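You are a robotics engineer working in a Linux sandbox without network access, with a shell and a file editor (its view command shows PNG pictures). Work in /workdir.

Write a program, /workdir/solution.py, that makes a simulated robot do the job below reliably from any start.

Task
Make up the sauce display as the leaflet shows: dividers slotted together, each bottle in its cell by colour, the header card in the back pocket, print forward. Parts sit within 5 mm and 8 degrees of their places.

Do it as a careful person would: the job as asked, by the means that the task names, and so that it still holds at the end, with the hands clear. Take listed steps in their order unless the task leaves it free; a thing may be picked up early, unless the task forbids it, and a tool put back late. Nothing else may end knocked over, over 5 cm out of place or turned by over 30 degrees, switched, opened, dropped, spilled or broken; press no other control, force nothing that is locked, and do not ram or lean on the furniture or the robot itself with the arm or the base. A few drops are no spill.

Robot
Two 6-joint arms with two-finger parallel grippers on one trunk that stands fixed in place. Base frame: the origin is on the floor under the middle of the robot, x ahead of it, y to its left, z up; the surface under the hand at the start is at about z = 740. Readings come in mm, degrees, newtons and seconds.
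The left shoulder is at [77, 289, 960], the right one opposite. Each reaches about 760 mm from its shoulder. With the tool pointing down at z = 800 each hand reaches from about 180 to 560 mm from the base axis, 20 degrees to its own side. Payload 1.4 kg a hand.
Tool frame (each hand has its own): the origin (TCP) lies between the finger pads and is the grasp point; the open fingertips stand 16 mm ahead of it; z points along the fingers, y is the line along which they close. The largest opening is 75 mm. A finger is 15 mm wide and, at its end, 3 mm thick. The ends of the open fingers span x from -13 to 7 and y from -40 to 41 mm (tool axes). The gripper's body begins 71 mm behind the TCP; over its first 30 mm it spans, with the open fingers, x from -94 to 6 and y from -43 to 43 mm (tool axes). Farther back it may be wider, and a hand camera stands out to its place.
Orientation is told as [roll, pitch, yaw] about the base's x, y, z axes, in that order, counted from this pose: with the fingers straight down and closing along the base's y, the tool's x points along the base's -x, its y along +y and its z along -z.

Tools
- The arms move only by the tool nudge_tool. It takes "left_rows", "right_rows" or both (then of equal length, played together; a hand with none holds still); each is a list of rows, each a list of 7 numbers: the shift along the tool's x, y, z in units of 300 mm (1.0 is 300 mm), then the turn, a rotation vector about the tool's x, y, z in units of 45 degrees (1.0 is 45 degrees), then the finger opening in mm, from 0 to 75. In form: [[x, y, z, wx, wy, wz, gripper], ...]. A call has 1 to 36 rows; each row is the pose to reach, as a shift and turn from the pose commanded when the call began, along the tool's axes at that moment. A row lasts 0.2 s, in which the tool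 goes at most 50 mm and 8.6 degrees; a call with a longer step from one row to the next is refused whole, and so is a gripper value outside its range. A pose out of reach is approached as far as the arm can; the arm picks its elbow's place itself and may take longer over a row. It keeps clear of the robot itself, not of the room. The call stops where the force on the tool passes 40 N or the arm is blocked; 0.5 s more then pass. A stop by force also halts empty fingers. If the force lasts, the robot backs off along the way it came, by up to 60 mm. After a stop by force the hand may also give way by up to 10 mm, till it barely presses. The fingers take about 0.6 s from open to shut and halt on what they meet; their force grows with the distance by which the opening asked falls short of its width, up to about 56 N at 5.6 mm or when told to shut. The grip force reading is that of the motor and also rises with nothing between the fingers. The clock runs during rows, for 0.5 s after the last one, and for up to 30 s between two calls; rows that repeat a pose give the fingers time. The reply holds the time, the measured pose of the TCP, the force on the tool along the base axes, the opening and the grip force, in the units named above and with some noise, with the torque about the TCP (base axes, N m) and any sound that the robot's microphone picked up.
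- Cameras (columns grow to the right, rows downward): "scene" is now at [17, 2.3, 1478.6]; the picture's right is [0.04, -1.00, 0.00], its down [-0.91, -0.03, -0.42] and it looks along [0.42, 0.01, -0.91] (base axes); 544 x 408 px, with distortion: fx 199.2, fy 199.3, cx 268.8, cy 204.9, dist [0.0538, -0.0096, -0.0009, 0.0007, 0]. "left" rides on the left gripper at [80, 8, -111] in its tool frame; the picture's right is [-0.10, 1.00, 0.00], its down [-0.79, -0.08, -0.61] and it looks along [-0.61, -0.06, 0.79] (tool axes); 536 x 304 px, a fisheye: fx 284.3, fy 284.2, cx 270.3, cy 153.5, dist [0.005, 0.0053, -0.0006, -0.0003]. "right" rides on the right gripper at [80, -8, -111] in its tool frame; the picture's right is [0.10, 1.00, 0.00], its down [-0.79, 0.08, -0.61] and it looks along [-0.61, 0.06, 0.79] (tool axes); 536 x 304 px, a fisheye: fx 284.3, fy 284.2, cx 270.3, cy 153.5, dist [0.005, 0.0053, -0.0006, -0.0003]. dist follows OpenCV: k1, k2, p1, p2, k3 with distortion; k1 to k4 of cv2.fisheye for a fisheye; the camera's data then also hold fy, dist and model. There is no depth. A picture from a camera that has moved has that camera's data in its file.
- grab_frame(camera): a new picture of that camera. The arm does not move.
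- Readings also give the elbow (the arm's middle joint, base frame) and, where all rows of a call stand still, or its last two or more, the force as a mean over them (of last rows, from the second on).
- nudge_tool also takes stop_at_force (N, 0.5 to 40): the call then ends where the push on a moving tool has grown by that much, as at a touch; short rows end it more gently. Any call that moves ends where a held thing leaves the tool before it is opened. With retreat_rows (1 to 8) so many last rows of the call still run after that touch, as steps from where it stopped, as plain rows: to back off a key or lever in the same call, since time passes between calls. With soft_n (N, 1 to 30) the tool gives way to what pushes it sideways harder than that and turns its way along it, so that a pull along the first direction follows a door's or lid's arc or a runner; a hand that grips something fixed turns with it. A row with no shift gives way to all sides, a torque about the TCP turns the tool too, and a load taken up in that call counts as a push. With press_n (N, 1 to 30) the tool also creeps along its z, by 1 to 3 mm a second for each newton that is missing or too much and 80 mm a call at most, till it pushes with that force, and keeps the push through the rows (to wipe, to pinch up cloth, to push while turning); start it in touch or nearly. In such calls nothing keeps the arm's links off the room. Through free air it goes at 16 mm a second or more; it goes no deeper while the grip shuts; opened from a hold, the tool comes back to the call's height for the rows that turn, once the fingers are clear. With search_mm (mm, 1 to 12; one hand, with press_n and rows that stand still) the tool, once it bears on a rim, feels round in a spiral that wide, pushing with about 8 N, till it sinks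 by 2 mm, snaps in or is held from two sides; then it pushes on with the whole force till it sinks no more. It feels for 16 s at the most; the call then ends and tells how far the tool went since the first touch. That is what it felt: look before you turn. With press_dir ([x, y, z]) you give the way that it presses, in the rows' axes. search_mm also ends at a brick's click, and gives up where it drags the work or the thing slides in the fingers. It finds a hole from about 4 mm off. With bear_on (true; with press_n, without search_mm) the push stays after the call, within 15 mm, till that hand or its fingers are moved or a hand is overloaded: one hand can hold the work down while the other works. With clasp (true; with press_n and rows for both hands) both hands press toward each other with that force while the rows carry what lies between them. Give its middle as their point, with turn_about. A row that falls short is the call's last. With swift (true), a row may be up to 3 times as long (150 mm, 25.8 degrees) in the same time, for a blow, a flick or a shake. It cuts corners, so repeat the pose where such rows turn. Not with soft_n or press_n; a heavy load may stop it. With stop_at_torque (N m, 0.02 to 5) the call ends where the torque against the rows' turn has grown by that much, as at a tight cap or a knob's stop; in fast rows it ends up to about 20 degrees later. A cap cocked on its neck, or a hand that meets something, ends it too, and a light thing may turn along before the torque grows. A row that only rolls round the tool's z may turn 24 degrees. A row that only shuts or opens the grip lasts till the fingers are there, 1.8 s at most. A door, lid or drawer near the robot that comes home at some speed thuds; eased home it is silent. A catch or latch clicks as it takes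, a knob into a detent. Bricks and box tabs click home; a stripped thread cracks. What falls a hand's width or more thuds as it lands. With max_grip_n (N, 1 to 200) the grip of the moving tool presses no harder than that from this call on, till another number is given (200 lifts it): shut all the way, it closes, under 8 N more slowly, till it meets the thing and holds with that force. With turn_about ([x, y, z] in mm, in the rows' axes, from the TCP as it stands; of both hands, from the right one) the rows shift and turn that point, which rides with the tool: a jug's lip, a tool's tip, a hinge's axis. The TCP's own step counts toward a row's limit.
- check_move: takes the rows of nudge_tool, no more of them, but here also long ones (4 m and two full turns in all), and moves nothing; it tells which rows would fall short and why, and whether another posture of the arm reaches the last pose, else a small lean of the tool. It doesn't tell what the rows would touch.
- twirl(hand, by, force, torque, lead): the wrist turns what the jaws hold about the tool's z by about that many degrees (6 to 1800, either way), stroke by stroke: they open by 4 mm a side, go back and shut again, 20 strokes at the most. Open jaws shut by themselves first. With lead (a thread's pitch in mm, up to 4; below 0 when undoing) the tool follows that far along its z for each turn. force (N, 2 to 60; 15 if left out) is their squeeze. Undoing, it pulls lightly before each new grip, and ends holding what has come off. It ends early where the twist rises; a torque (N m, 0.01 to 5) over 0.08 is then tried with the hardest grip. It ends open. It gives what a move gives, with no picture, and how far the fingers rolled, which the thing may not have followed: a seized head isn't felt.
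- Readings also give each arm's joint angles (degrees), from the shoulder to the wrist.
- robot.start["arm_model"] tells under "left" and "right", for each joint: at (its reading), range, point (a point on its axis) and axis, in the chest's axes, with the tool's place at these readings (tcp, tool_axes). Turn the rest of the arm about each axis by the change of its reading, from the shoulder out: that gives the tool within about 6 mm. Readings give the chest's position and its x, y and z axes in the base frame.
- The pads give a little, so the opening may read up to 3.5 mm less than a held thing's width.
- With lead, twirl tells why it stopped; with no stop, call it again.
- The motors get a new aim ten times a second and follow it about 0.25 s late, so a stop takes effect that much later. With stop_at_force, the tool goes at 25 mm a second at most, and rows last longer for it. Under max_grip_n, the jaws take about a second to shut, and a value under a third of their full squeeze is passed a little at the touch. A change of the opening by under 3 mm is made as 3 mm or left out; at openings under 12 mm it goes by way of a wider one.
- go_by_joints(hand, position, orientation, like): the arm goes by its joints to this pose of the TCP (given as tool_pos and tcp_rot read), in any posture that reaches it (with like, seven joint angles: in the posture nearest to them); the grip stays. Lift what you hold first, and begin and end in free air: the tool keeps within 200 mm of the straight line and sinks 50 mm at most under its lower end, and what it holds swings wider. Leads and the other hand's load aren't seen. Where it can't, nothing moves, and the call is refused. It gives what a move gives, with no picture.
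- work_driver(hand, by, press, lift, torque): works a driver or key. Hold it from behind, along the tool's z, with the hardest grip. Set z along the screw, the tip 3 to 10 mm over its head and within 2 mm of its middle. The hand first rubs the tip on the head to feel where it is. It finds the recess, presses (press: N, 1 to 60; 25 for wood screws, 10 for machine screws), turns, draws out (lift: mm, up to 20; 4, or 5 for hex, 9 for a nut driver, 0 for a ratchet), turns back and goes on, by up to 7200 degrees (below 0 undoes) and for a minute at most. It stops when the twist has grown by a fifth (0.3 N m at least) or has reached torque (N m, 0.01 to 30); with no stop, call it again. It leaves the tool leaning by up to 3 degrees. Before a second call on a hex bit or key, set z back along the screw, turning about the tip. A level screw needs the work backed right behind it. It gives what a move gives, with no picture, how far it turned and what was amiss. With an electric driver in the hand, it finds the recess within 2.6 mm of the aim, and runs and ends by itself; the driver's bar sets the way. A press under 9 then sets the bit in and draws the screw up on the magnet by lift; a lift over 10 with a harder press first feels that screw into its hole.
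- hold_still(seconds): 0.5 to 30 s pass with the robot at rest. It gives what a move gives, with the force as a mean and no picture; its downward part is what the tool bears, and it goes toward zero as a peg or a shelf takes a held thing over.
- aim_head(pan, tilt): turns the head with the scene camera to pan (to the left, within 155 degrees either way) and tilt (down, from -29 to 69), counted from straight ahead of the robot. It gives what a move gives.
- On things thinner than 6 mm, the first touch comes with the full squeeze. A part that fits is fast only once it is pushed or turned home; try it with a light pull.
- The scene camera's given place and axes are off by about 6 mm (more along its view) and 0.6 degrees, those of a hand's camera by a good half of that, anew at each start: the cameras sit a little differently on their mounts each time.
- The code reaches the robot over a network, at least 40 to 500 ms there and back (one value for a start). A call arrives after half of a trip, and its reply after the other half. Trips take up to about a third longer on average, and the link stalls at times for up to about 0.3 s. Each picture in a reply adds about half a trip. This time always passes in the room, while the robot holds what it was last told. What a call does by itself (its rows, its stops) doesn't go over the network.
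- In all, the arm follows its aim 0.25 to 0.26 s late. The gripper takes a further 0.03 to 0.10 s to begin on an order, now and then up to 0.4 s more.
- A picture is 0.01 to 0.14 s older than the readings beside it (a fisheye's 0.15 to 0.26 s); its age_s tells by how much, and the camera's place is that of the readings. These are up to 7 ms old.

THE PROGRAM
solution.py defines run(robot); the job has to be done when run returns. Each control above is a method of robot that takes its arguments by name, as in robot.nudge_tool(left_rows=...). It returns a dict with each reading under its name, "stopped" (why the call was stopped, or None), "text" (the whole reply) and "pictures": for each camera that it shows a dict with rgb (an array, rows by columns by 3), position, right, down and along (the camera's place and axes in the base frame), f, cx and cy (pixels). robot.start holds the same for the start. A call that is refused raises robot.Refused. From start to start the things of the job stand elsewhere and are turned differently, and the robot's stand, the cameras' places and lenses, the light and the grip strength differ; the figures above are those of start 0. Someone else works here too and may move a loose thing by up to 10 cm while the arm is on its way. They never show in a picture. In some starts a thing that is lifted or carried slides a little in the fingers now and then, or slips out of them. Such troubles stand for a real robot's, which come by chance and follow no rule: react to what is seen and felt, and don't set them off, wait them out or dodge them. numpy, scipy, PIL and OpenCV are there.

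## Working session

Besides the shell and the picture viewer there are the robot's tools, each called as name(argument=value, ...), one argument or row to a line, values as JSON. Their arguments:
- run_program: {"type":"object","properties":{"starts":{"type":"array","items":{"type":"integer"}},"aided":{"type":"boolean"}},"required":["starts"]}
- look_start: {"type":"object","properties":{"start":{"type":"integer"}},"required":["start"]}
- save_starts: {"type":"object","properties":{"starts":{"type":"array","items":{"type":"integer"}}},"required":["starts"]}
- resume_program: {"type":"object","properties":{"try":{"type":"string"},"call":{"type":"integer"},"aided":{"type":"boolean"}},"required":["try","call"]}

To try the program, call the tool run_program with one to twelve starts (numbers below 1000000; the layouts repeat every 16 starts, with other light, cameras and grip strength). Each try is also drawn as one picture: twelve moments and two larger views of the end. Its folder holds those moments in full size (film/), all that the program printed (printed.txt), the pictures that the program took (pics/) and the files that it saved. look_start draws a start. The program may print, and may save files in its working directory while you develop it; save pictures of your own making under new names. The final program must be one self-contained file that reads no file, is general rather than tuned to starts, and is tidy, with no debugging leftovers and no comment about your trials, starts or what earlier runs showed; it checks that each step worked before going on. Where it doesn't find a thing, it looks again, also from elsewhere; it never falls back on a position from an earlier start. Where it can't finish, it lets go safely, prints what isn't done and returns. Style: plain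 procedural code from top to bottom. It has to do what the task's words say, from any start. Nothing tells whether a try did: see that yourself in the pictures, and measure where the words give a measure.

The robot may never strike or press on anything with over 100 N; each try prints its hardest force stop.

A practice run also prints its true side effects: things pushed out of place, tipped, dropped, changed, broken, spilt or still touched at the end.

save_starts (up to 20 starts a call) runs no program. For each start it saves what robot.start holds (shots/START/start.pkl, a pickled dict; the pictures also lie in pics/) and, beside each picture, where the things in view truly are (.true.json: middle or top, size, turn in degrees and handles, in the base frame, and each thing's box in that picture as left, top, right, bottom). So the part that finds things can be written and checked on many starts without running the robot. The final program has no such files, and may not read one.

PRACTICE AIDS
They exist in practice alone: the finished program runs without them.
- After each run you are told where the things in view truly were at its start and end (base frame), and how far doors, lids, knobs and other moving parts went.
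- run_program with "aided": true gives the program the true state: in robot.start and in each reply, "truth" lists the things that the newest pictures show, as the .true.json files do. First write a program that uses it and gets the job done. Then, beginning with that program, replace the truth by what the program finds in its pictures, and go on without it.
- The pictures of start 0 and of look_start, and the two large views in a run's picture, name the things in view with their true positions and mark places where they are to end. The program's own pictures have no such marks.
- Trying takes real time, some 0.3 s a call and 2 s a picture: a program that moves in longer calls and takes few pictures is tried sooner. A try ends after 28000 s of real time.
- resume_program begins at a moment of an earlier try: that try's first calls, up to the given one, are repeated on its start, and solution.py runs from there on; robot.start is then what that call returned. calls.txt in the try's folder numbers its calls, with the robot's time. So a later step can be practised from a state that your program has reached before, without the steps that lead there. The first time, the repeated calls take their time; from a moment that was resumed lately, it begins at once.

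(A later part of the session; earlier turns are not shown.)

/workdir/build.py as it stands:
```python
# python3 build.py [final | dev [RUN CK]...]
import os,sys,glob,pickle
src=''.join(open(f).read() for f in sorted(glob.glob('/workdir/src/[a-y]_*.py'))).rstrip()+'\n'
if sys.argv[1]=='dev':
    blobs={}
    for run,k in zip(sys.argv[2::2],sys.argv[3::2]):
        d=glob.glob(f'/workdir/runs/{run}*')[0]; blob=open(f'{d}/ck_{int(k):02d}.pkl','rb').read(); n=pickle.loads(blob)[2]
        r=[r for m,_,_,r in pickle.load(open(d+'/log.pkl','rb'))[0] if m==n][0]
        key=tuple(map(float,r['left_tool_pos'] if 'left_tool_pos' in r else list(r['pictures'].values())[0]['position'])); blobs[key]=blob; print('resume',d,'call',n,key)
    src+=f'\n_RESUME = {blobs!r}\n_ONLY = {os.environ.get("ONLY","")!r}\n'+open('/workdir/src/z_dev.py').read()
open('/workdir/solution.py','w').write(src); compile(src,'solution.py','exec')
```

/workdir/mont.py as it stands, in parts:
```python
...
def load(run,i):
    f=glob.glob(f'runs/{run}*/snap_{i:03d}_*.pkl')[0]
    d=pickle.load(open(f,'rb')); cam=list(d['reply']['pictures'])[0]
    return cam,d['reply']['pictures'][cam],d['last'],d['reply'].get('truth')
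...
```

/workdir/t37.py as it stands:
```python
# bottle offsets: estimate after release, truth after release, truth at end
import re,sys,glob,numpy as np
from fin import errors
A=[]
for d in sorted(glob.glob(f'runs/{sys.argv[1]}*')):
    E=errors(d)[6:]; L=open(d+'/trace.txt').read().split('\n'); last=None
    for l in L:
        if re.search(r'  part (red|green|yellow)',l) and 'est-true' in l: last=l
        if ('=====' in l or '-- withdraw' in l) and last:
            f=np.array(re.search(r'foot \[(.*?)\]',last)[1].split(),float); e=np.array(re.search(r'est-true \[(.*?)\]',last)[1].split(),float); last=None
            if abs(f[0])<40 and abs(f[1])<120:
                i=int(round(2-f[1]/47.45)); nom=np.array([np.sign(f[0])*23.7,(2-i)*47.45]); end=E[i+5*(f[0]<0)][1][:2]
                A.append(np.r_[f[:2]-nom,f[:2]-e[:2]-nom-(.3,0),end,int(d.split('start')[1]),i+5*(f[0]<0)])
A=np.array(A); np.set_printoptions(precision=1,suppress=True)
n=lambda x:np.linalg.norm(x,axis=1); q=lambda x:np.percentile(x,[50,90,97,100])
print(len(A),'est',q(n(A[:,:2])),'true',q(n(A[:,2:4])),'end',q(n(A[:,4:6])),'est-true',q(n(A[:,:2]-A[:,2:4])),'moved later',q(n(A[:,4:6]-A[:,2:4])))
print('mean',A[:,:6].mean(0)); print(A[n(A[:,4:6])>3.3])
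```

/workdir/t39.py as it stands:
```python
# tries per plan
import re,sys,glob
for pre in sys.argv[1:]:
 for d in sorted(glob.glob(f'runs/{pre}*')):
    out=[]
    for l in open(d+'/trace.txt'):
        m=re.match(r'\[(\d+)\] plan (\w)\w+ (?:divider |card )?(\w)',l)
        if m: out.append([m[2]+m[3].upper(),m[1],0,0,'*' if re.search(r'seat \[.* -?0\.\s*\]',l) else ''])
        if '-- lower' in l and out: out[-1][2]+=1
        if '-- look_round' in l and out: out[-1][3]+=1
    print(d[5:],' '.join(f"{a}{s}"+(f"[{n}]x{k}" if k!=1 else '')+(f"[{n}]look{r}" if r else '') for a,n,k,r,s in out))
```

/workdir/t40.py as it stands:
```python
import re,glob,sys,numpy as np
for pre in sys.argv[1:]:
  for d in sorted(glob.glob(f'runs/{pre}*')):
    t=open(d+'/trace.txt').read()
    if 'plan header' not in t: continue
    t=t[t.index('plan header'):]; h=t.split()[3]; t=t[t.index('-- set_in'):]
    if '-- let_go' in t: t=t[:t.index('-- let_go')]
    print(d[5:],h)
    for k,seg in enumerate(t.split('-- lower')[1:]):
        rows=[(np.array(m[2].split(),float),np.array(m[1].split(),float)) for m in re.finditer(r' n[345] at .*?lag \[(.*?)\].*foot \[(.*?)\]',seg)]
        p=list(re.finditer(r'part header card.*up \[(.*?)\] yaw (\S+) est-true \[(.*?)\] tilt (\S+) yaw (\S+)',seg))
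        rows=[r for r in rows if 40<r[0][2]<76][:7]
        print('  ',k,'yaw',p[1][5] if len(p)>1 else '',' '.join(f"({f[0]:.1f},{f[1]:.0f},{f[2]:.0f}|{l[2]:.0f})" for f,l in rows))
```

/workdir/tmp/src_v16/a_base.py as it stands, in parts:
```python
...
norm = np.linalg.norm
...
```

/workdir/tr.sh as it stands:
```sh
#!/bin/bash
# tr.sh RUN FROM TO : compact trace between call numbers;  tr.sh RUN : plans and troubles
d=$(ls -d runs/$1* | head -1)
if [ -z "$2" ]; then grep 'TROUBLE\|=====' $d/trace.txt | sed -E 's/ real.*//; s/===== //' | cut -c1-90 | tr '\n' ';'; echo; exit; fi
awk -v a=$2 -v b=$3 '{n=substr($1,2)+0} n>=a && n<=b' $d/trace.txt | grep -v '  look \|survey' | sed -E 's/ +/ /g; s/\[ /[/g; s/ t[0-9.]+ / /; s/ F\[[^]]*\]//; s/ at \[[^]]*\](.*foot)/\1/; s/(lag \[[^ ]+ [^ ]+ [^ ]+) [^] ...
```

```bash
cd /workdir; W=260 ./tr.sh 016_start70 341 355 | cut -c1-260; python3 - <<'E'
import pickle,numpy as np
L=pickle.load(open('runs/016_start70/log.pkl','rb'))[0]
for n,name,k,r in L:
    if 350<=n<=358:
        print(n,name,r.get('clock'),r.get('right_tool_pos'),r.get('right_finger_gap'),r.get('right_gripper_force'),[(t['centre'],t['tilt']) for t in r.get('truth') or [] if 'green' in t['name'] and abs(t['centre'][1]+181)<30],[l for l in r['text'].split('\n') if 'sound' in l or 'hear' in l])
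E
```

```text
[341] plan green right cost 1.27 hold [0. 0. 105.] tilt 46 angle -15 skew 0 part [-34.9 -181. 0. ] seat [23.7 -47.4 9.5]
[341] -- watch
[342] L n25 at [-48.5 144.3 214.1] lag [1.1 -1.5 -1.7] gap 75.0 
[342] -- take
[343] R n23 at [-76.6 -170.6 178.3] lag [-0.2 0.9 -1.8] gap 61.8 
[344] R n4 at [-76.4 -169.3 149.7] lag [-0.2 -0.5 -3.] gap 61.8 
[345] part green R104/0.87 foot [-35.4 -180.4 -0. ] up [-0. 0.] yaw 90 e [-0.4 0.7 -0. ] tilt 0 yaw -136.0
[346] R n4 at [-62.1 -174.3 126.3] lag [2.9 -0.1 -0.7] gap 61.8 
[347] part green R118/0.86 foot [-35.4 -180.6 -0.1] up [0. 0.1] yaw 90 e [-0.4 0.5 -0.1] tilt 0 yaw -136.0
[348] R n4 at [-45.3 -178.2 114.3] lag [3.3 -0.2 -0.4] gap 61.8 
[349] R n3 at [-38.5 -179.5 109.5] lag [2.3 -0.3 -0.8] gap 61.8 
[350] R n3 at [-35.9 -180.2 105.1] lag [2.8 -0.6 -1.] gap 61.8 
[351] R n2 at [-33.7 -180.4 105.7] lag [0.6 -0.5 -1.5] gap 24.1 
[352] R n5 at [-40.2 -182.6 124.5] lag [6.7 2.1 10.8] gap 24.0 
[354] part green R71/0.73 L108/0.66 R73/0.64 L107/0.64 R72/0.76 L134/0.66 R70/0.46 L110/0.62 R72/0.28 L120/0.53 R75/0.31 L127/0.44 foot [-44.6 -183.6 18.1] up [1.8 0.7] yaw 76 e [0.1 0.1 -0.9] tilt 2 yaw -136.0
[354] -- set_in
[355] TROUBLE a move ended early: stopped in row 4 (right hand): the held thing left the tool; the commanded pose is now the measured one
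350 nudge_tool 539.6 [532.9, -185.0, 835.0] 61.8 0.1 [([530.0, -181.0, 796.0], 0)] []
351 nudge_tool 542.2 [535.1, -185.1, 835.5] 24.1 30.2 [([530.0, -180.0, 796.0], 1)] []
352 nudge_tool 543.7 [528.4, -187.2, 854.7] 24.0 30.6 [([522.0, -183.0, 815.0], 2)] []
353 grab_frame None None None None [([522.0, -183.0, 815.0], 2)] []
354 grab_frame None None None None [([522.0, -183.0, 815.0], 2)] []
355 nudge_tool 547.5 [536.8, -183.5, 906.2] 0.0 40.1 [([523.0, -183.0, 796.0], 0)] []
356 grab_frame None None None None [([523.0, -183.0, 796.0], 0)] []
357 grab_frame None None None None [([523.0, -183.0, 796.0], 0)] []
358 grab_frame None None None None [([523.0, -183.0, 796.0], 0)] []
```

```bash
cd /workdir; python3 - <<'E'
import pickle,numpy as np
L=pickle.load(open('runs/012_start17/log.pkl','rb'))[0]
for a,b,h in ((528,535,'right'),(445,462,'left')):
  p0=None
  for n,name,k,r in L:
    if a<=n<=b:
        if h+'_tool_pos' in r: p0=np.array(r[h+'_tool_pos'])
        if p0 is None: continue
        T=sorted([t for t in r.get('truth') or [] if 'bottle' in t['name']],key=lambda t:np.linalg.norm(t['centre']-p0+(0,0,45)))[:1]
        print(n,name[:5],r.get('clock'),r.get(h+'_tool_pos'),r.get(h+'_finger_gap'),r.get(h+'_gripper_force'),[(t['name'][:3],t['centre'],t['tilt']) for t in T],len(k.get(h+'_rows',[])))
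E
```

```text
529 nudge 850.1 [591.7, -229.5, 849.9] 61.9 0.1 [('gre', [603.0, -233.0, 796.0], 0)] 4
530 nudge 851.4 [599.1, -232.7, 846.1] 61.9 0.0 [('gre', [603.0, -233.0, 796.0], 0)] 3
531 nudge 852.7 [602.8, -233.8, 842.0] 61.9 0.1 [('gre', [603.0, -233.0, 796.0], 0)] 3
532 nudge 855.4 [603.9, -234.4, 841.6] 24.1 26.8 [('gre', [603.0, -233.0, 796.0], 0)] 2
533 nudge 857.1 [597.8, -235.1, 859.5] 24.1 27.2 [('gre', [596.0, -234.0, 814.0], 2)] 5
534 nudge 859.7 [604.0, -233.9, 939.7] 0.0 42.9 [('gre', [598.0, -234.0, 796.0], 0)] 8
535 grab_ None None None None [('gre', [598.0, -234.0, 796.0], 0)] 0
445 nudge 711.9 [538.8, 145.0, 946.0] 23.2 27.2 [('gre', [539.0, 157.0, 875.0], 3)] 32
446 grab_ None None None None [('gre', [539.0, 157.0, 875.0], 3)] 0
447 grab_ None None None None [('gre', [539.0, 157.0, 875.0], 3)] 0
448 nudge 714.5 [540.6, 136.4, 944.2] 23.2 26.8 [('gre', [540.0, 150.0, 874.0], 4)] 4
449 nudge 715.8 [542.4, 135.4, 942.7] 23.1 26.7 [('gre', [541.0, 151.0, 872.0], 6)] 3
450 nudge 717.1 [541.7, 135.3, 942.1] 23.1 27.0 [('gre', [540.0, 151.0, 872.0], 7)] 3
451 nudge 718.6 [539.8, 134.9, 947.8] 23.1 26.8 [('gre', [538.0, 151.0, 877.0], 7)] 4
452 nudge 719.9 [540.1, 137.7, 944.4] 23.1 26.8 [('gre', [537.0, 154.0, 874.0], 7)] 3
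453 grab_ None None None None [('gre', [537.0, 154.0, 874.0], 7)] 0
454 grab_ None None None None [('gre', [537.0, 154.0, 874.0], 7)] 0
455 nudge 722.3 [542.2, 134.5, 942.3] 23.1 26.7 [('gre', [539.0, 151.0, 872.0], 8)] 3
456 grab_ None None None None [('gre', [539.0, 151.0, 872.0], 8)] 0
457 grab_ None None None None [('gre', [539.0, 151.0, 872.0], 8)] 0
458 nudge 724.6 [543.1, 134.7, 941.4] 23.0 25.8 [('gre', [540.0, 151.0, 871.0], 9)] 3
459 nudge 725.9 [542.6, 135.2, 940.9] 23.0 26.0 [('gre', [540.0, 151.0, 871.0], 9)] 3
460 nudge 727.2 [542.4, 135.3, 940.5] 23.0 25.8 [('gre', [540.0, 151.0, 871.0], 10)] 3
461 nudge 729.0 [543.1, 136.6, 969.4] 0.0 0.1 [('gre', [591.0, 139.0, 824.0], 108)] 6
462 grab_ None None None None [('yel', [538.0, 92.0, 806.0], 0)] 0
```

```bash
cd /workdir; python3 build.py dev; cp -r src tmp/src_v17
```

```text
(no output)
```

run_program(
  starts=[81,82,83,84,86,88,89,90,91,92,94,95],
  aided=true,
)

```text
start 81: the program ran to its end; ended at 152 s after 97 calls; force stops 0; side effects: none; picture: runs/019_start81/film.png
truly, at the start (base frame, mm): long divider middle [385.0, 100.0, 780.0], turned -90.0 degrees; short divider middle [610.0, 350.0, 780.0], turned 0.0 degrees; short divider middle [610.0, 295.0, 780.0], turned 0.0 degrees; short divider middle [610.0, -95.0, 780.0], turned 0.0 degrees; short divider middle [610.0, -150.0, 780.0], turned 0.0 degrees; header card middle [640.0, 100.0, 838.0], turned -90.0 degrees; red sauce bottle middle [474.0, 348.0, 796.0], turned -64.0 degrees; red sauce bottle middle [506.0, 263.0, 796.0], turned 13.0 degrees; green sauce bottle middle [364.0, 317.0, 796.0], turned 65.0 degrees; green sauce bottle middle [356.0, 393.0, 796.0], turned 178.0 degrees; yellow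 sauce bottle middle [399.0, -196.0, 796.0], turned 3.0 degrees; yellow sauce bottle middle [626.0, 415.0, 796.0], turned 153.0 degrees; green sauce bottle middle [442.0, -79.0, 796.0], turned 85.0 degrees; green sauce bottle middle [603.0, -233.0, 796.0], turned -145.0 degrees; red sauce bottle middle [349.0, -85.0, 796.0], turned -168.0 degrees; red sauce bottle middle [517.0, -102.0, 796.0], turned -72.0 degrees
truly, at the end (base frame, mm): long divider middle [513.0, 98.0, 784.0], turned -91.0 degrees; short divider middle [610.0, 350.0, 780.0], turned 0.0 degrees; short divider middle [610.0, 295.0, 780.0], turned 0.0 degrees; short divider middle [610.0, -95.0, 780.0], turned 0.0 degrees; short divider middle [610.0, -150.0, 780.0], turned 0.0 degrees; header card middle [640.0, 100.0, 838.0], turned -90.0 degrees; red sauce bottle middle [474.0, 348.0, 796.0], turned -64.0 degrees; red sauce bottle middle [506.0, 263.0, 796.0], turned 13.0 degrees; green sauce bottle middle [364.0, 317.0, 796.0], turned 65.0 degrees; green sauce bottle middle [356.0, 393.0, 796.0], turned 178.0 degrees; yellow sauce bottle middle [399.0, -196.0, 796.0], turned 3.0 degrees; yellow sauce bottle middle [626.0, 415.0, 796.0], turned 153.0 degrees; green sauce bottle middle [442.0, -79.0, 796.0], turned 85.0 degrees; green sauce bottle middle [603.0, -233.0, 796.0], turned -145.0 degrees; red sauce bottle middle [349.0, -85.0, 796.0], turned -168.0 degrees; red sauce bottle middle [517.0, -102.0, 796.0], turned -72.0 degrees
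short divider: the part is not within reach
short divider: the part is not within reach
short divider: the part is not within reach
short divider: the part is not within reach
short divider: the part is not within reach
short divider: the part is not within reach
Stopped: too many mishaps. Not in the tray: short divider, short divider, short divider, short divider, yellow, green, green, red, red, yellow, green, green, red, red, header card

start 82: the program ran to its end; ended at 1484 s after 761 calls; force stops 0; side effects: none; picture: runs/019_start82/film.png
truly, at the start (base frame, mm): long divider middle [385.0, 50.0, 780.0], turned -90.0 degrees; short divider middle [610.0, 300.0, 780.0], turned 0.0 degrees; short divider middle [610.0, 245.0, 780.0], turned 0.0 degrees; short divider middle [610.0, -145.0, 780.0], turned 0.0 degrees; short divider middle [610.0, -200.0, 780.0], turned 0.0 degrees; header card middle [640.0, 50.0, 838.0], turned -90.0 degrees; red sauce bottle middle [383.0, 371.0, 796.0], turned -83.0 degrees; red sauce bottle middle [468.0, 256.0, 796.0], turned 14.0 degrees; green sauce bottle middle [360.0, 282.0, 796.0], turned -66.0 degrees; green sauce bottle middle [577.0, 353.0, 796.0], turned 152.0 degrees; yellow sauce bottle middle [365.0, -228.0, 796.0], turned -146.0 degrees; yellow sauce bottle middle [479.0, 370.0, 796.0], turned -160.0 degrees; green sauce bottle middle [466.0, -124.0, 796.0], turned -155.0 degrees; green sauce bottle middle [521.0, -388.0, 796.0], turned -145.0 degrees; red sauce bottle middle [475.0, -205.0, 796.0], turned -94.0 degrees; red sauce bottle middle [450.0, -297.0, 796.0], turned 116.0 degrees
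truly, at the end (base frame, mm): long divider middle [515.0, 51.0, 784.0], turned -90.0 degrees; short divider middle [515.0, 75.0, 784.0], turned 0.0 degrees; short divider middle [515.0, 122.0, 784.0], turned -1.0 degrees; short divider middle [515.0, -20.0, 784.0], turned 0.0 degrees; short divider middle [515.0, 27.0, 784.0], turned 0.0 degrees; header card middle [567.0, 49.0, 842.0], turned -90.0 degrees; red sauce bottle middle [492.0, 144.0, 806.0], turned -113.0 degrees; red sauce bottle middle [539.0, 145.0, 806.0], turned -91.0 degrees; green sauce bottle middle [491.0, 96.0, 806.0], turned -171.0 degrees; green sauce bottle middle [539.0, 97.0, 806.0], turned 62.0 degrees; yellow sauce bottle middle [492.0, 52.0, 806.0], turned -176.0 degrees; yellow sauce bottle middle [537.0, 51.0, 806.0], turned -160.0 degrees; green sauce bottle middle [490.0, 3.0, 806.0], turned 115.0 degrees; green sauce bottle middle [540.0, 5.0, 806.0], turned -99.0 degrees; red sauce bottle middle [540.0, -43.0, 806.0], turned -20.0 degrees; red sauce bottle middle [492.0, -44.0, 806.0], turned 131.0 degrees

start 83: the program ran to its end; ended at 1430 s after 740 calls; force stops 0; side effects: none; picture: runs/019_start83/film.png
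truly, at the start (base frame, mm): long divider middle [385.0, 100.0, 780.0], turned -90.0 degrees; short divider middle [610.0, 350.0, 780.0], turned 0.0 degrees; short divider middle [610.0, 295.0, 780.0], turned 0.0 degrees; short divider middle [610.0, -95.0, 780.0], turned 0.0 degrees; short divider middle [610.0, -150.0, 780.0], turned 0.0 degrees; header card middle [640.0, 100.0, 838.0], turned -90.0 degrees; red sauce bottle middle [358.0, 383.0, 796.0], turned -121.0 degrees; red sauce bottle middle [487.0, 266.0, 796.0], turned -109.0 degrees; green sauce bottle middle [404.0, 256.0, 796.0], turned 77.0 degrees; green sauce bottle middle [459.0, 457.0, 796.0], turned -17.0 degrees; yellow sauce bottle middle [381.0, -260.0, 796.0], turned 24.0 degrees; yellow sauce bottle middle [501.0, 379.0, 796.0], turned -45.0 degrees; green sauce bottle middle [500.0, -79.0, 796.0], turned 88.0 degrees; green sauce bottle middle [479.0, -307.0, 796.0], turned 4.0 degrees; red sauce bottle middle [390.0, -120.0, 796.0], turned -98.0 degrees; red sauce bottle middle [534.0, -205.0, 796.0], turned -21.0 degrees
truly, at the end (base frame, mm): long divider middle [514.0, 101.0, 784.0], turned -90.0 degrees; short divider middle [515.0, 125.0, 784.0], turned 0.0 degrees; short divider middle [514.0, 172.0, 784.0], turned 0.0 degrees; short divider middle [515.0, 30.0, 784.0], turned 0.0 degrees; short divider middle [515.0, 77.0, 784.0], turned 0.0 degrees; header card middle [566.0, 99.0, 842.0], turned -90.0 degrees; red sauce bottle middle [491.0, 194.0, 806.0], turned -151.0 degrees; red sauce bottle middle [539.0, 193.0, 806.0], turned -173.0 degrees; green sauce bottle middle [490.0, 148.0, 806.0], turned 78.0 degrees; green sauce bottle middle [540.0, 149.0, 806.0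], turned -92.0 degrees; yellow sauce bottle middle [491.0, 100.0, 806.0], turned 69.0 degrees; yellow sauce bottle middle [541.0, 101.0, 806.0], turned -90.0 degrees; green sauce bottle middle [540.0, 54.0, 806.0], turned 88.0 degrees; green sauce bottle middle [490.0, 53.0, 806.0], turned 77.0 degrees; red sauce bottle middle [540.0, 7.0, 806.0], turned -8.0 degrees; red sauce bottle middle [491.0, 8.0, 806.0], turned 39.0 degrees

start 84: the program ran to its end; ended at 1360 s after 837 calls; force stops 0; side effects: none; picture: runs/019_start84/film.png
truly, at the start (base frame, mm): long divider middle [335.0, 150.0, 780.0], turned -90.0 degrees; short divider middle [560.0, 400.0, 780.0], turned 0.0 degrees; short divider middle [560.0, 345.0, 780.0], turned 0.0 degrees; short divider middle [560.0, -45.0, 780.0], turned 0.0 degrees; short divider middle [560.0, -100.0, 780.0], turned 0.0 degrees; header card middle [590.0, 150.0, 838.0], turned -90.0 degrees; red sauce bottle middle [390.0, 418.0, 796.0], turned -93.0 degrees; red sauce bottle middle [439.0, 335.0, 796.0], turned -42.0 degrees; green sauce bottle middle [329.0, 366.0, 796.0], turned -92.0 degrees; green sauce bottle middle [397.0, 529.0, 796.0], turned -42.0 degrees; yellow sauce bottle middle [365.0, -102.0, 796.0], turned -44.0 degrees; yellow sauce bottle middle [562.0, 467.0, 796.0], turned -84.0 degrees; green sauce bottle middle [449.0, -19.0, 796.0], turned -61.0 degrees; green sauce bottle middle [551.0, -208.0, 796.0], turned 156.0 degrees; red sauce bottle middle [350.0, -26.0, 796.0], turned 40.0 degrees; red sauce bottle middle [477.0, -173.0, 796.0], turned -80.0 degrees
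truly, at the end (base frame, mm): long divider middle [466.0, 150.0, 784.0], turned -90.0 degrees; short divider middle [465.0, 175.0, 784.0], turned -3.0 degrees; short divider middle [465.0, 222.0, 784.0], turned 0.0 degrees; short divider middle [465.0, 79.0, 784.0], turned 2.0 degrees; short divider middle [466.0, 127.0, 784.0], turned 0.0 degrees; header card middle [516.0, 149.0, 842.0], turned -90.0 degrees; red sauce bottle middle [443.0, 244.0, 806.0], turned -123.0 degrees; red sauce bottle middle [487.0, 245.0, 806.0], turned -162.0 degrees; green sauce bottle middle [441.0, 198.0, 806.0], turned -137.0 degrees; green sauce bottle middle [489.0, 197.0, 806.0], turned -147.0 degrees; yellow sauce bottle middle [443.0, 152.0, 806.0], turned -59.0 degrees; yellow sauce bottle middle [491.0, 149.0, 806.0], turned -114.0 degrees; green sauce bottle middle [441.0, 103.0, 806.0], turned -61.0 degrees; green sauce bottle middle [490.0, 102.0, 806.0], turned -114.0 degrees; red sauce bottle middle [441.0, 54.0, 806.0], turned 70.0 degrees; red sauce bottle middle [489.0, 57.0, 806.0], turned 10.0 degrees
yellow: the part does not stand in its place

start 86: the program ran to its end; ended at 1244 s after 761 calls; force stops 0; side effects: none; picture: runs/019_start86/film.png
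truly, at the start (base frame, mm): long divider middle [435.0, 0.0, 780.0], turned -90.0 degrees; short divider middle [660.0, 250.0, 780.0], turned 0.0 degrees; short divider middle [660.0, 195.0, 780.0], turned 0.0 degrees; short divider middle [660.0, -195.0, 780.0], turned 0.0 degrees; short divider middle [660.0, -250.0, 780.0], turned 0.0 degrees; header card middle [690.0, 0.0, 838.0], turned -90.0 degrees; red sauce bottle middle [394.0, 303.0, 796.0], turned 53.0 degrees; red sauce bottle middle [533.0, 164.0, 796.0], turned -80.0 degrees; green sauce bottle middle [467.0, 169.0, 796.0], turned -64.0 degrees; green sauce bottle middle [534.0, 402.0, 796.0], turned -70.0 degrees; yellow sauce bottle middle [393.0, -307.0, 796.0], turned 13.0 degrees; yellow sauce bottle middle [523.0, 241.0, 796.0], turned -94.0 degrees; green sauce bottle middle [530.0, -181.0, 796.0], turned -136.0 degrees; green sauce bottle middle [522.0, -366.0, 796.0], turned -136.0 degrees; red sauce bottle middle [418.0, -226.0, 796.0], turned -121.0 degrees; red sauce bottle middle [517.0, -302.0, 796.0], turned 90.0 degrees
truly, at the end (base frame, mm): long divider middle [565.0, 0.0, 784.0], turned -90.0 degrees; short divider middle [566.0, 24.0, 784.0], turned 0.0 degrees; short divider middle [566.0, 71.0, 784.0], turned 0.0 degrees; short divider middle [565.0, -23.0, 784.0], turned -1.0 degrees; short divider middle [565.0, -71.0, 784.0], turned 0.0 degrees; header card middle [615.0, 2.0, 842.0], turned -90.0 degrees; red sauce bottle middle [541.0, 94.0, 806.0], turned 33.0 degrees; red sauce bottle middle [588.0, 96.0, 806.0], turned -141.0 degrees; green sauce bottle middle [543.0, 46.0, 806.0], turned -94.0 degrees; green sauce bottle middle [590.0, 45.0, 806.0], turned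 -82.0 degrees; yellow sauce bottle middle [541.0, 0.0, 806.0], turned 75.0 degrees; yellow sauce bottle middle [587.0, -1.0, 806.0], turned -50.0 degrees; green sauce bottle middle [591.0, -48.0, 806.0], turned -106.0 degrees; green sauce bottle middle [541.0, -46.0, 806.0], turned -136.0 degrees; red sauce bottle middle [588.0, -96.0, 806.0], turned -31.0 degrees; red sauce bottle middle [541.0, -95.0, 806.0], turned 105.0 degrees

start 88: the program ran to its end; ended at 1777 s after 1043 calls; force stops 0; side effects: none; picture: runs/019_start88/film.png
truly, at the start (base frame, mm): long divider middle [385.0, 150.0, 780.0], turned -90.0 degrees; short divider middle [610.0, 400.0, 780.0], turned 0.0 degrees; short divider middle [610.0, 345.0, 780.0], turned 0.0 degrees; short divider middle [610.0, -45.0, 780.0], turned 0.0 degrees; short divider middle [610.0, -100.0, 780.0], turned 0.0 degrees; header card middle [640.0, 150.0, 838.0], turned -90.0 degrees; red sauce bottle middle [457.0, 403.0, 796.0], turned 33.0 degrees; red sauce bottle middle [522.0, 357.0, 796.0], turned -2.0 degrees; green sauce bottle middle [452.0, 324.0, 796.0], turned 87.0 degrees; green sauce bottle middle [362.0, 508.0, 796.0], turned 126.0 degrees; yellow sauce bottle middle [361.0, -152.0, 796.0], turned 150.0 degrees; yellow sauce bottle middle [630.0, 498.0, 796.0], turned -121.0 degrees; green sauce bottle middle [498.0, -44.0, 796.0], turned -87.0 degrees; green sauce bottle middle [581.0, -256.0, 796.0], turned 121.0 degrees; red sauce bottle middle [341.0, 59.0, 796.0], turned 158.0 degrees; red sauce bottle middle [381.0, -57.0, 796.0], turned -62.0 degrees
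truly, at the end (base frame, mm): long divider middle [516.0, 151.0, 784.0], turned -90.0 degrees; short divider middle [516.0, 175.0, 784.0], turned -1.0 degrees; short divider middle [516.0, 222.0, 784.0], turned 0.0 degrees; short divider middle [516.0, 127.0, 784.0], turned 1.0 degrees; short divider middle [516.0, 80.0, 784.0], turned 2.0 degrees; header card middle [567.0, 149.0, 842.0], turned -90.0 degrees; red sauce bottle middle [540.0, 245.0, 806.0], turned -27.0 degrees; red sauce bottle middle [490.0, 245.0, 806.0], turned -17.0 degrees; green sauce bottle middle [491.0, 198.0, 806.0], turned 57.0 degrees; green sauce bottle middle [539.0, 196.0, 806.0], turned 66.0 degrees; yellow sauce bottle middle [492.0, 152.0, 806.0], turned 106.0 degrees; yellow sauce bottle middle [541.0, 149.0, 806.0], turned -136.0 degrees; green sauce bottle middle [490.0, 101.0, 806.0], turned 150.0 degrees; green sauce bottle middle [540.0, 105.0, 806.0], turned 136.0 degrees; red sauce bottle middle [490.0, 56.0, 806.0], turned 99.0 degrees; red sauce bottle middle [540.0, 57.0, 806.0], turned -59.0 degrees
short divider: the part is not within reach

start 89: the program ran to its end; ended at 1480 s after 880 calls; force stops 0; side effects: none; picture: runs/019_start89/film.png
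truly, at the start (base frame, mm): long divider middle [385.0, -50.0, 780.0], turned -90.0 degrees; short divider middle [610.0, 200.0, 780.0], turned 0.0 degrees; short divider middle [610.0, 145.0, 780.0], turned 0.0 degrees; short divider middle [610.0, -245.0, 780.0], turned 0.0 degrees; short divider middle [610.0, -300.0, 780.0], turned 0.0 degrees; header card middle [640.0, -50.0, 838.0], turned -90.0 degrees; red sauce bottle middle [447.0, 126.0, 796.0], turned -101.0 degrees; red sauce bottle middle [521.0, 143.0, 796.0], turned 114.0 degrees; green sauce bottle middle [351.0, 147.0, 796.0], turned 131.0 degrees; green sauce bottle middle [406.0, 244.0, 796.0], turned 118.0 degrees; yellow sauce bottle middle [456.0, -406.0, 796.0], turned 62.0 degrees; yellow sauce bottle middle [548.0, 239.0, 796.0], turned -91.0 degrees; green sauce bottle middle [485.0, -256.0, 796.0], turned -57.0 degrees; green sauce bottle middle [591.0, -354.0, 796.0], turned -120.0 degrees; red sauce bottle middle [395.0, -239.0, 796.0], turned -179.0 degrees; red sauce bottle middle [421.0, -327.0, 796.0], turned -104.0 degrees
truly, at the end (base frame, mm): long divider middle [516.0, -50.0, 784.0], turned -90.0 degrees; short divider middle [516.0, 21.0, 784.0], turned 1.0 degrees; short divider middle [515.0, -26.0, 784.0], turned -2.0 degrees; short divider middle [515.0, -121.0, 784.0], turned 1.0 degrees; short divider middle [515.0, -73.0, 784.0], turned 1.0 degrees; header card middle [744.0, -60.0, 770.0], turned -97.0 degrees; red sauce bottle middle [494.0, 43.0, 806.0], turned -86.0 degrees; red sauce bottle middle [540.0, 44.0, 806.0], turned 22.0 degrees; green sauce bottle middle [493.0, -3.0, 806.0], turned 86.0 degrees; green sauce bottle middle [540.0, -5.0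, 806.0], turned 13.0 degrees; yellow sauce bottle middle [539.0, -49.0, 806.0], turned 137.0 degrees; yellow sauce bottle middle [494.0, -51.0, 806.0], turned -106.0 degrees; green sauce bottle middle [541.0, -95.0, 806.0], turned 3.0 degrees; green sauce bottle middle [492.0, -97.0, 806.0], turned -15.0 degrees; red sauce bottle middle [491.0, -145.0, 806.0], turned -179.0 degrees; red sauce bottle middle [539.0, -144.0, 806.0], turned -58.0 degrees
header card: the part binds where it stands
header card: no such part is to be seen
header card: no such part is to be seen
header card: no such part is to be seen
header card: no such part is to be seen
header card: no such part is to be seen
Stopped: too many mishaps. Not in the tray: header card

start 90: the program ran to its end; ended at 1511 s after 978 calls; force stops 0; side effects: none; picture: runs/019_start90/film.png
truly, at the start (base frame, mm): long divider middle [335.0, 150.0, 780.0], turned -90.0 degrees; short divider middle [560.0, 400.0, 780.0], turned 0.0 degrees; short divider middle [560.0, 345.0, 780.0], turned 0.0 degrees; short divider middle [560.0, -45.0, 780.0], turned 0.0 degrees; short divider middle [560.0, -100.0, 780.0], turned 0.0 degrees; header card middle [590.0, 150.0, 838.0], turned -90.0 degrees; red sauce bottle middle [313.0, 437.0, 796.0], turned -55.0 degrees; red sauce bottle middle [449.0, 333.0, 796.0], turned 177.0 degrees; green sauce bottle middle [305.0, 321.0, 796.0], turned 55.0 degrees; green sauce bottle middle [418.0, 521.0, 796.0], turned 12.0 degrees; yellow sauce bottle middle [353.0, -114.0, 796.0], turned -117.0 degrees; yellow sauce bottle middle [470.0, 427.0, 796.0], turned -69.0 degrees; green sauce bottle middle [455.0, -31.0, 796.0], turned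 168.0 degrees; green sauce bottle middle [523.0, -214.0, 796.0], turned -151.0 degrees; red sauce bottle middle [318.0, -11.0, 796.0], turned 92.0 degrees; red sauce bottle middle [461.0, -121.0, 796.0], turned 107.0 degrees
truly, at the end (base frame, mm): long divider middle [465.0, 151.0, 784.0], turned -90.0 degrees; short divider middle [465.0, 175.0, 784.0], turned 0.0 degrees; short divider middle [465.0, 222.0, 784.0], turned 0.0 degrees; short divider middle [465.0, 80.0, 784.0], turned 0.0 degrees; short divider middle [465.0, 127.0, 784.0], turned 0.0 degrees; header card middle [515.0, 149.0, 842.0], turned -90.0 degrees; red sauce bottle middle [442.0, 245.0, 806.0], turned -85.0 degrees; red sauce bottle middle [487.0, 247.0, 806.0], turned -123.0 degrees; green sauce bottle middle [441.0, 197.0, 806.0], turned -5.0 degrees; green sauce bottle middle [488.0, 199.0, 806.0], turned -78.0 degrees; yellow sauce bottle middle [442.0, 151.0, 806.0], turned -176.0 degrees; yellow sauce bottle middle [489.0, 150.0, 806.0], turned -129.0 degrees; green sauce bottle middle [441.0, 102.0, 806.0], turned -177.0 degrees; green sauce bottle middle [489.0, 104.0, 806.0], turned -136.0 degrees; red sauce bottle middle [442.0, 55.0, 806.0], turned 122.0 degrees; red sauce bottle middle [490.0, 57.0, 806.0], turned 163.0 degrees
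short divider: a move ended early: out of reach
short divider: a move ended early: out of reach
short divider: a move ended early: out of reach
short divider: a move ended early: out of reach

start 91: the program ran to its end; ended at 1410 s after 737 calls; force stops 0; side effects: none; picture: runs/019_start91/film.png
truly, at the start (base frame, mm): long divider middle [385.0, 0.0, 780.0], turned -90.0 degrees; short divider middle [610.0, 250.0, 780.0], turned 0.0 degrees; short divider middle [610.0, 195.0, 780.0], turned 0.0 degrees; short divider middle [610.0, -195.0, 780.0], turned 0.0 degrees; short divider middle [610.0, -250.0, 780.0], turned 0.0 degrees; header card middle [640.0, 0.0, 838.0], turned -90.0 degrees; red sauce bottle middle [449.0, 292.0, 796.0], turned -116.0 degrees; red sauce bottle middle [525.0, 201.0, 796.0], turned 114.0 degrees; green sauce bottle middle [371.0, 162.0, 796.0], turned 129.0 degrees; green sauce bottle middle [379.0, 244.0, 796.0], turned -91.0 degrees; yellow sauce bottle middle [409.0, -287.0, 796.0], turned 131.0 degrees; yellow sauce bottle middle [538.0, 345.0, 796.0], turned -158.0 degrees; green sauce bottle middle [470.0, -172.0, 796.0], turned -104.0 degrees; green sauce bottle middle [359.0, -369.0, 796.0], turned 157.0 degrees; red sauce bottle middle [362.0, -186.0, 796.0], turned 52.0 degrees; red sauce bottle middle [486.0, -283.0, 796.0], turned 84.0 degrees
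truly, at the end (base frame, mm): long divider middle [516.0, -1.0, 784.0], turned -90.0 degrees; short divider middle [516.0, 23.0, 784.0], turned 1.0 degrees; short divider middle [515.0, 71.0, 784.0], turned -2.0 degrees; short divider middle [516.0, -24.0, 784.0], turned 0.0 degrees; short divider middle [516.0, -71.0, 784.0], turned 0.0 degrees; header card middle [565.0, 1.0, 842.0], turned -90.0 degrees; red sauce bottle middle [492.0, 94.0, 806.0], turned -131.0 degrees; red sauce bottle middle [537.0, 93.0, 806.0], turned 39.0 degrees; green sauce bottle middle [541.0, 46.0, 806.0], turned 70.0 degrees; green sauce bottle middle [491.0, 45.0, 806.0], turned 180.0 degrees; yellow sauce bottle middle [491.0, 0.0, 806.0], turned 176.0 degrees; yellow sauce bottle middle [541.0, -1.0, 806.0], turned 172.0 degrees; green sauce bottle middle [539.0, -47.0, 806.0], turned -74.0 degrees; green sauce bottle middle [491.0, -47.0, 806.0], turned 158.0 degrees; red sauce bottle middle [490.0, -95.0, 806.0], turned 38.0 degrees; red sauce bottle middle [539.0, -94.0, 806.0], turned 144.0 degrees

start 92: the program ran to its end; ended at 1154 s after 741 calls; force stops 0; side effects: none; picture: runs/019_start92/film.png
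truly, at the start (base frame, mm): long divider middle [335.0, 0.0, 780.0], turned -90.0 degrees; short divider middle [560.0, 250.0, 780.0], turned 0.0 degrees; short divider middle [560.0, 195.0, 780.0], turned 0.0 degrees; short divider middle [560.0, -195.0, 780.0], turned 0.0 degrees; short divider middle [560.0, -250.0, 780.0], turned 0.0 degrees; header card middle [590.0, 0.0, 838.0], turned -90.0 degrees; red sauce bottle middle [336.0, 303.0, 796.0], turned 122.0 degrees; red sauce bottle middle [476.0, 177.0, 796.0], turned -95.0 degrees; green sauce bottle middle [376.0, 130.0, 796.0], turned -168.0 degrees; green sauce bottle middle [410.0, 376.0, 796.0], turned 33.0 degrees; yellow sauce bottle middle [465.0, -341.0, 796.0], turned 121.0 degrees; yellow sauce bottle middle [424.0, 292.0, 796.0], turned -112.0 degrees; green sauce bottle middle [471.0, -183.0, 796.0], turned -66.0 degrees; green sauce bottle middle [642.0, -310.0, 796.0], turned 35.0 degrees; red sauce bottle middle [338.0, -180.0, 796.0], turned 35.0 degrees; red sauce bottle middle [398.0, -298.0, 796.0], turned -86.0 degrees
truly, at the end (base frame, mm): long divider middle [465.0, 0.0, 784.0], turned -90.0 degrees; short divider middle [466.0, 71.0, 784.0], turned -1.0 degrees; short divider middle [466.0, 24.0, 784.0], turned 0.0 degrees; short divider middle [465.0, -24.0, 784.0], turned 2.0 degrees; short divider middle [466.0, -71.0, 784.0], turned 1.0 degrees; header card middle [517.0, -2.0, 842.0], turned -90.0 degrees; red sauce bottle middle [443.0, 94.0, 806.0], turned 107.0 degrees; red sauce bottle middle [489.0, 94.0, 806.0], turned -155.0 degrees; green sauce bottle middle [490.0, 48.0, 806.0], turned 132.0 degrees; green sauce bottle middle [442.0, 48.0, 806.0], turned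 4.0 degrees; yellow sauce bottle middle [489.0, 0.0, 806.0], turned -179.0 degrees; yellow sauce bottle middle [441.0, 0.0, 806.0], turned -127.0 degrees; green sauce bottle middle [488.0, -45.0, 806.0], turned -20.0 degrees; green sauce bottle middle [442.0, -47.0, 806.0], turned 50.0 degrees; red sauce bottle middle [443.0, -94.0, 806.0], turned 20.0 degrees; red sauce bottle middle [489.0, -93.0, 806.0], turned -10.0 degrees

start 94: the program ran to its end; ended at 1527 s after 887 calls; force stops 0; side effects: none; picture: runs/019_start94/film.png
truly, at the start (base frame, mm): long divider middle [435.0, -50.0, 780.0], turned -90.0 degrees; short divider middle [660.0, 200.0, 780.0], turned 0.0 degrees; short divider middle [660.0, 145.0, 780.0], turned 0.0 degrees; short divider middle [660.0, -245.0, 780.0], turned 0.0 degrees; short divider middle [660.0, -300.0, 780.0], turned 0.0 degrees; header card middle [690.0, -50.0, 838.0], turned -90.0 degrees; red sauce bottle middle [429.0, 293.0, 796.0], turned 71.0 degrees; red sauce bottle middle [520.0, 144.0, 796.0], turned -109.0 degrees; green sauce bottle middle [420.0, 175.0, 796.0], turned -178.0 degrees; green sauce bottle middle [502.0, 337.0, 796.0], turned -56.0 degrees; yellow sauce bottle middle [389.0, -361.0, 796.0], turned 92.0 degrees; yellow sauce bottle middle [696.0, 275.0, 796.0], turned 74.0 degrees; green sauce bottle middle [528.0, -246.0, 796.0], turned 159.0 degrees; green sauce bottle middle [540.0, -408.0, 796.0], turned -94.0 degrees; red sauce bottle middle [410.0, -224.0, 796.0], turned -112.0 degrees; red sauce bottle middle [531.0, -326.0, 796.0], turned 102.0 degrees
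truly, at the end (base frame, mm): long divider middle [565.0, -50.0, 784.0], turned -91.0 degrees; short divider middle [565.0, 21.0, 784.0], turned -1.0 degrees; short divider middle [565.0, -26.0, 784.0], turned 3.0 degrees; short divider middle [564.0, -73.0, 784.0], turned 0.0 degrees; short divider middle [565.0, -120.0, 784.0], turned -2.0 degrees; header card middle [616.0, -50.0, 842.0], turned -90.0 degrees; red sauce bottle middle [541.0, 45.0, 806.0], turned -3.0 degrees; red sauce bottle middle [590.0, 44.0, 806.0], turned 177.0 degrees; green sauce bottle middle [589.0, -1.0, 806.0], turned 111.0 degrees; green sauce bottle middle [543.0, -5.0, 806.0], turned -130.0 degrees; yellow sauce bottle middle [540.0, -50.0, 806.0], turned 152.0 degrees; yellow sauce bottle middle [589.0, -50.0, 806.0], turned 30.0 degrees; green sauce bottle middle [586.0, -99.0, 806.0], turned 160.0 degrees; green sauce bottle middle [541.0, -95.0, 806.0], turned -78.0 degrees; red sauce bottle middle [591.0, -144.0, 806.0], turned -22.0 degrees; red sauce bottle middle [541.0, -143.0, 806.0], turned 117.0 degrees
green: a move ended early: stopped in row 5 (right hand): the held thing left the tool; the commanded pose is now the measured one
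header card: the part does not stand in its place

start 95: the program ran to its end; ended at 1410 s after 777 calls; force stops 0; side effects: none; picture: runs/019_start95/film.png
truly, at the start (base frame, mm): long divider middle [335.0, 100.0, 780.0], turned -90.0 degrees; short divider middle [560.0, 350.0, 780.0], turned 0.0 degrees; short divider middle [560.0, 295.0, 780.0], turned 0.0 degrees; short divider middle [560.0, -95.0, 780.0], turned 0.0 degrees; short divider middle [560.0, -150.0, 780.0], turned 0.0 degrees; header card middle [590.0, 100.0, 838.0], turned -90.0 degrees; red sauce bottle middle [320.0, 343.0, 796.0], turned 96.0 degrees; red sauce bottle middle [465.0, 311.0, 796.0], turned -103.0 degrees; green sauce bottle middle [367.0, 257.0, 796.0], turned 14.0 degrees; green sauce bottle middle [387.0, 347.0, 796.0], turned 59.0 degrees; yellow sauce bottle middle [328.0, -167.0, 796.0], turned -100.0 degrees; yellow sauce bottle middle [340.0, 419.0, 796.0], turned 135.0 degrees; green sauce bottle middle [430.0, -73.0, 796.0], turned -69.0 degrees; green sauce bottle middle [568.0, -236.0, 796.0], turned -85.0 degrees; red sauce bottle middle [338.0, -99.0, 796.0], turned -114.0 degrees; red sauce bottle middle [474.0, -146.0, 796.0], turned -83.0 degrees
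truly, at the end (base frame, mm): long divider middle [466.0, 100.0, 784.0], turned -90.0 degrees; short divider middle [465.0, 124.0, 784.0], turned -1.0 degrees; short divider middle [465.0, 171.0, 784.0], turned -1.0 degrees; short divider middle [466.0, 29.0, 784.0], turned 4.0 degrees; short divider middle [466.0, 76.0, 784.0], turned 1.0 degrees; header card middle [517.0, 99.0, 842.0], turned -90.0 degrees; red sauce bottle middle [440.0, 195.0, 806.0], turned 66.0 degrees; red sauce bottle middle [490.0, 194.0, 806.0], turned -178.0 degrees; green sauce bottle middle [490.0, 147.0, 806.0], turned -92.0 degrees; green sauce bottle middle [443.0, 148.0, 806.0], turned -16.0 degrees; yellow sauce bottle middle [442.0, 101.0, 806.0], turned -159.0 degrees; yellow sauce bottle middle [489.0, 99.0, 806.0], turned 14.0 degrees; green sauce bottle middle [441.0, 52.0, 806.0], turned -84.0 degrees; green sauce bottle middle [490.0, 55.0, 806.0], turned -25.0 degrees; red sauce bottle middle [441.0, 5.0, 806.0], turned -144.0 degrees; red sauce bottle middle [489.0, 9.0, 806.0], turned -40.0 degrees
```

```bash
cd /workdir; python3 fin.py 019; python3 t39.py 019; python3 t37.py 019; python3 events.py 019 | sed -E 's/[0-9]+ lift[0-9]+ moved header[^;]*//' | grep -v "^[0-9_a-z]* *$"
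```

```text
019_start81 boards 195.8 yaw 1 tilt 0 bottles 76.3 243.9 326.9 163.8 109.8 70.3 212.4 310.3 140.9 110.5
019_start82 boards 1.3 yaw 1 tilt 0 bottles 0.1 0.5 2.3 2.6 2.1 1.0 1.6 2.0 1.6 1.0
019_start83 boards 1.6 yaw 0 tilt 0 bottles 1.9 1.8 2.2 1.7 2.1 1.1 1.7 0.6 1.6 3.0
019_start84 boards 1.3 yaw 3 tilt 0 bottles 2.0 0.5 2.2 1.1 1.9 1.7 0.8 2.5 0.7 1.2
019_start86 boards 2.5 yaw 1 tilt 2 bottles 1.5 2.6 2.3 2.1 1.5 1.1 2.0 0.6 1.6 0.6
019_start88 boards 1.5 yaw 2 tilt 0 bottles 1.0 1.5 2.2 2.6 2.1 1.6 0.8 2.0 2.2 1.8
019_start89 boards 191.8 yaw 7 tilt 108 bottles 1.3 2.6 1.0 3.1 0.9 3.1 1.5 2.6 0.6 0.6
019_start90 boards 1.8 yaw 0 tilt 1 bottles 2.9 1.9 0.0 1.5 2.1 0.4 0.7 1.1 0.8 0.4
019_start91 boards 1.8 yaw 2 tilt 2 bottles 2.8 2.5 2.2 0.5 0.9 1.0 2.5 0.6 0.7 1.6
019_start92 boards 2.1 yaw 2 tilt 0 bottles 0.9 1.1 0.0 2.7 1.9 1.7 0.7 0.6 0.6 1.7
019_start94 boards 1.5 yaw 3 tilt 1 bottles 1.3 1.6 0.0 3.4 2.2 0.6 2.8 1.6 2.5 2.0
019_start95 boards 1.1 yaw 4 tilt 1 bottles 1.3 1.1 1.0 2.6 3.9 1.6 1.5 1.1 0.8 0.6
019_start81 lL
019_start82 lL gR* sR sL sR sL yL gL gR rL rR yR gL gR rL rR hR
019_start83 lL sR sL sR sL yL gL gR rL rR yR gL gR rL rR hR
019_start84 lL sR sL yR* sR sL yL gL gR rL rR[459]x2 yR yL gL gR rL rR hR[756]x2
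019_start86 lL sR sL sR yL* sL yL gL gR rL rR yR gL gR rL rR hL
019_start88 lL rR* sR[95]x4 sL rR* gR* gR* gR* gR* gR* sR sL yL gL gR rL rR yR gL gR rL rR hR[959]x2
019_start89 lR rL* yL* sL sR sL[226]x2 gR* sR yR gL gR rL rR yL gL gR rL rR hL[770]x0[770]look5
019_start90 lL gR* sR[96]look1 sR[136]look1 sR[174]look1 sR[213]look1 sR[250]x2 sL yR* sR sL yL gL gR rL rR yR gL gR rL rR hR
019_start91 lL sR sL sR sL yL gL gR rL rR yR gL gR rL rR hL
019_start92 lR sL sR sL sR yR gL gR rL rR yL gL gR rL rR hR
019_start94 lR sL sR rL* sL gR* sR yL gL gR[400]x0 gR rL rR yR gL gR rL rR hL[751]look1 hL
019_start95 lR rL* sL sR sL sR yL gL gR[375]x2 rL rR yR gL gR rL rR hR
110 est [1.6 3.2 3.9 4.2] true [1.6 3.1 3.4 4.4] end [1.6 2.6 3.  3.9] est-true [0.6 1.1 1.4 1.7] moved later [0.6 1.3 1.7 2. ]
mean [0.7 0.3 0.4 0.4 0.1 0.2]
[[-1.   0.8 -1.4 -0.5 -3.  -1.5 94.   3. ]
 [ 0.   3.9  0.1  4.4 -0.   3.9 95.   4. ]]
019_start83 ; 404 slid 5.8; 407 slid 6.0
019_start88 ; 732 slid 5.7; 735 slid 5.6
019_start89 ; 803 lift20 moved header card [744. -60. 770.] tilt 108 from [640. -50. 838.]
019_start90 321 lift7 moved short divider [467.  79. 784.] tilt 0 from [466.  79. 792.]; 
019_start94 191 lift4 moved red sauce bottle [611. 369. 796.] tilt 0 from [606. 369. 804.]; 410 lift10 STOP stopped in row 5 (right hand): the held thing left the tool;; ; 376 slid 5.3; 379 slid 5.3
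```

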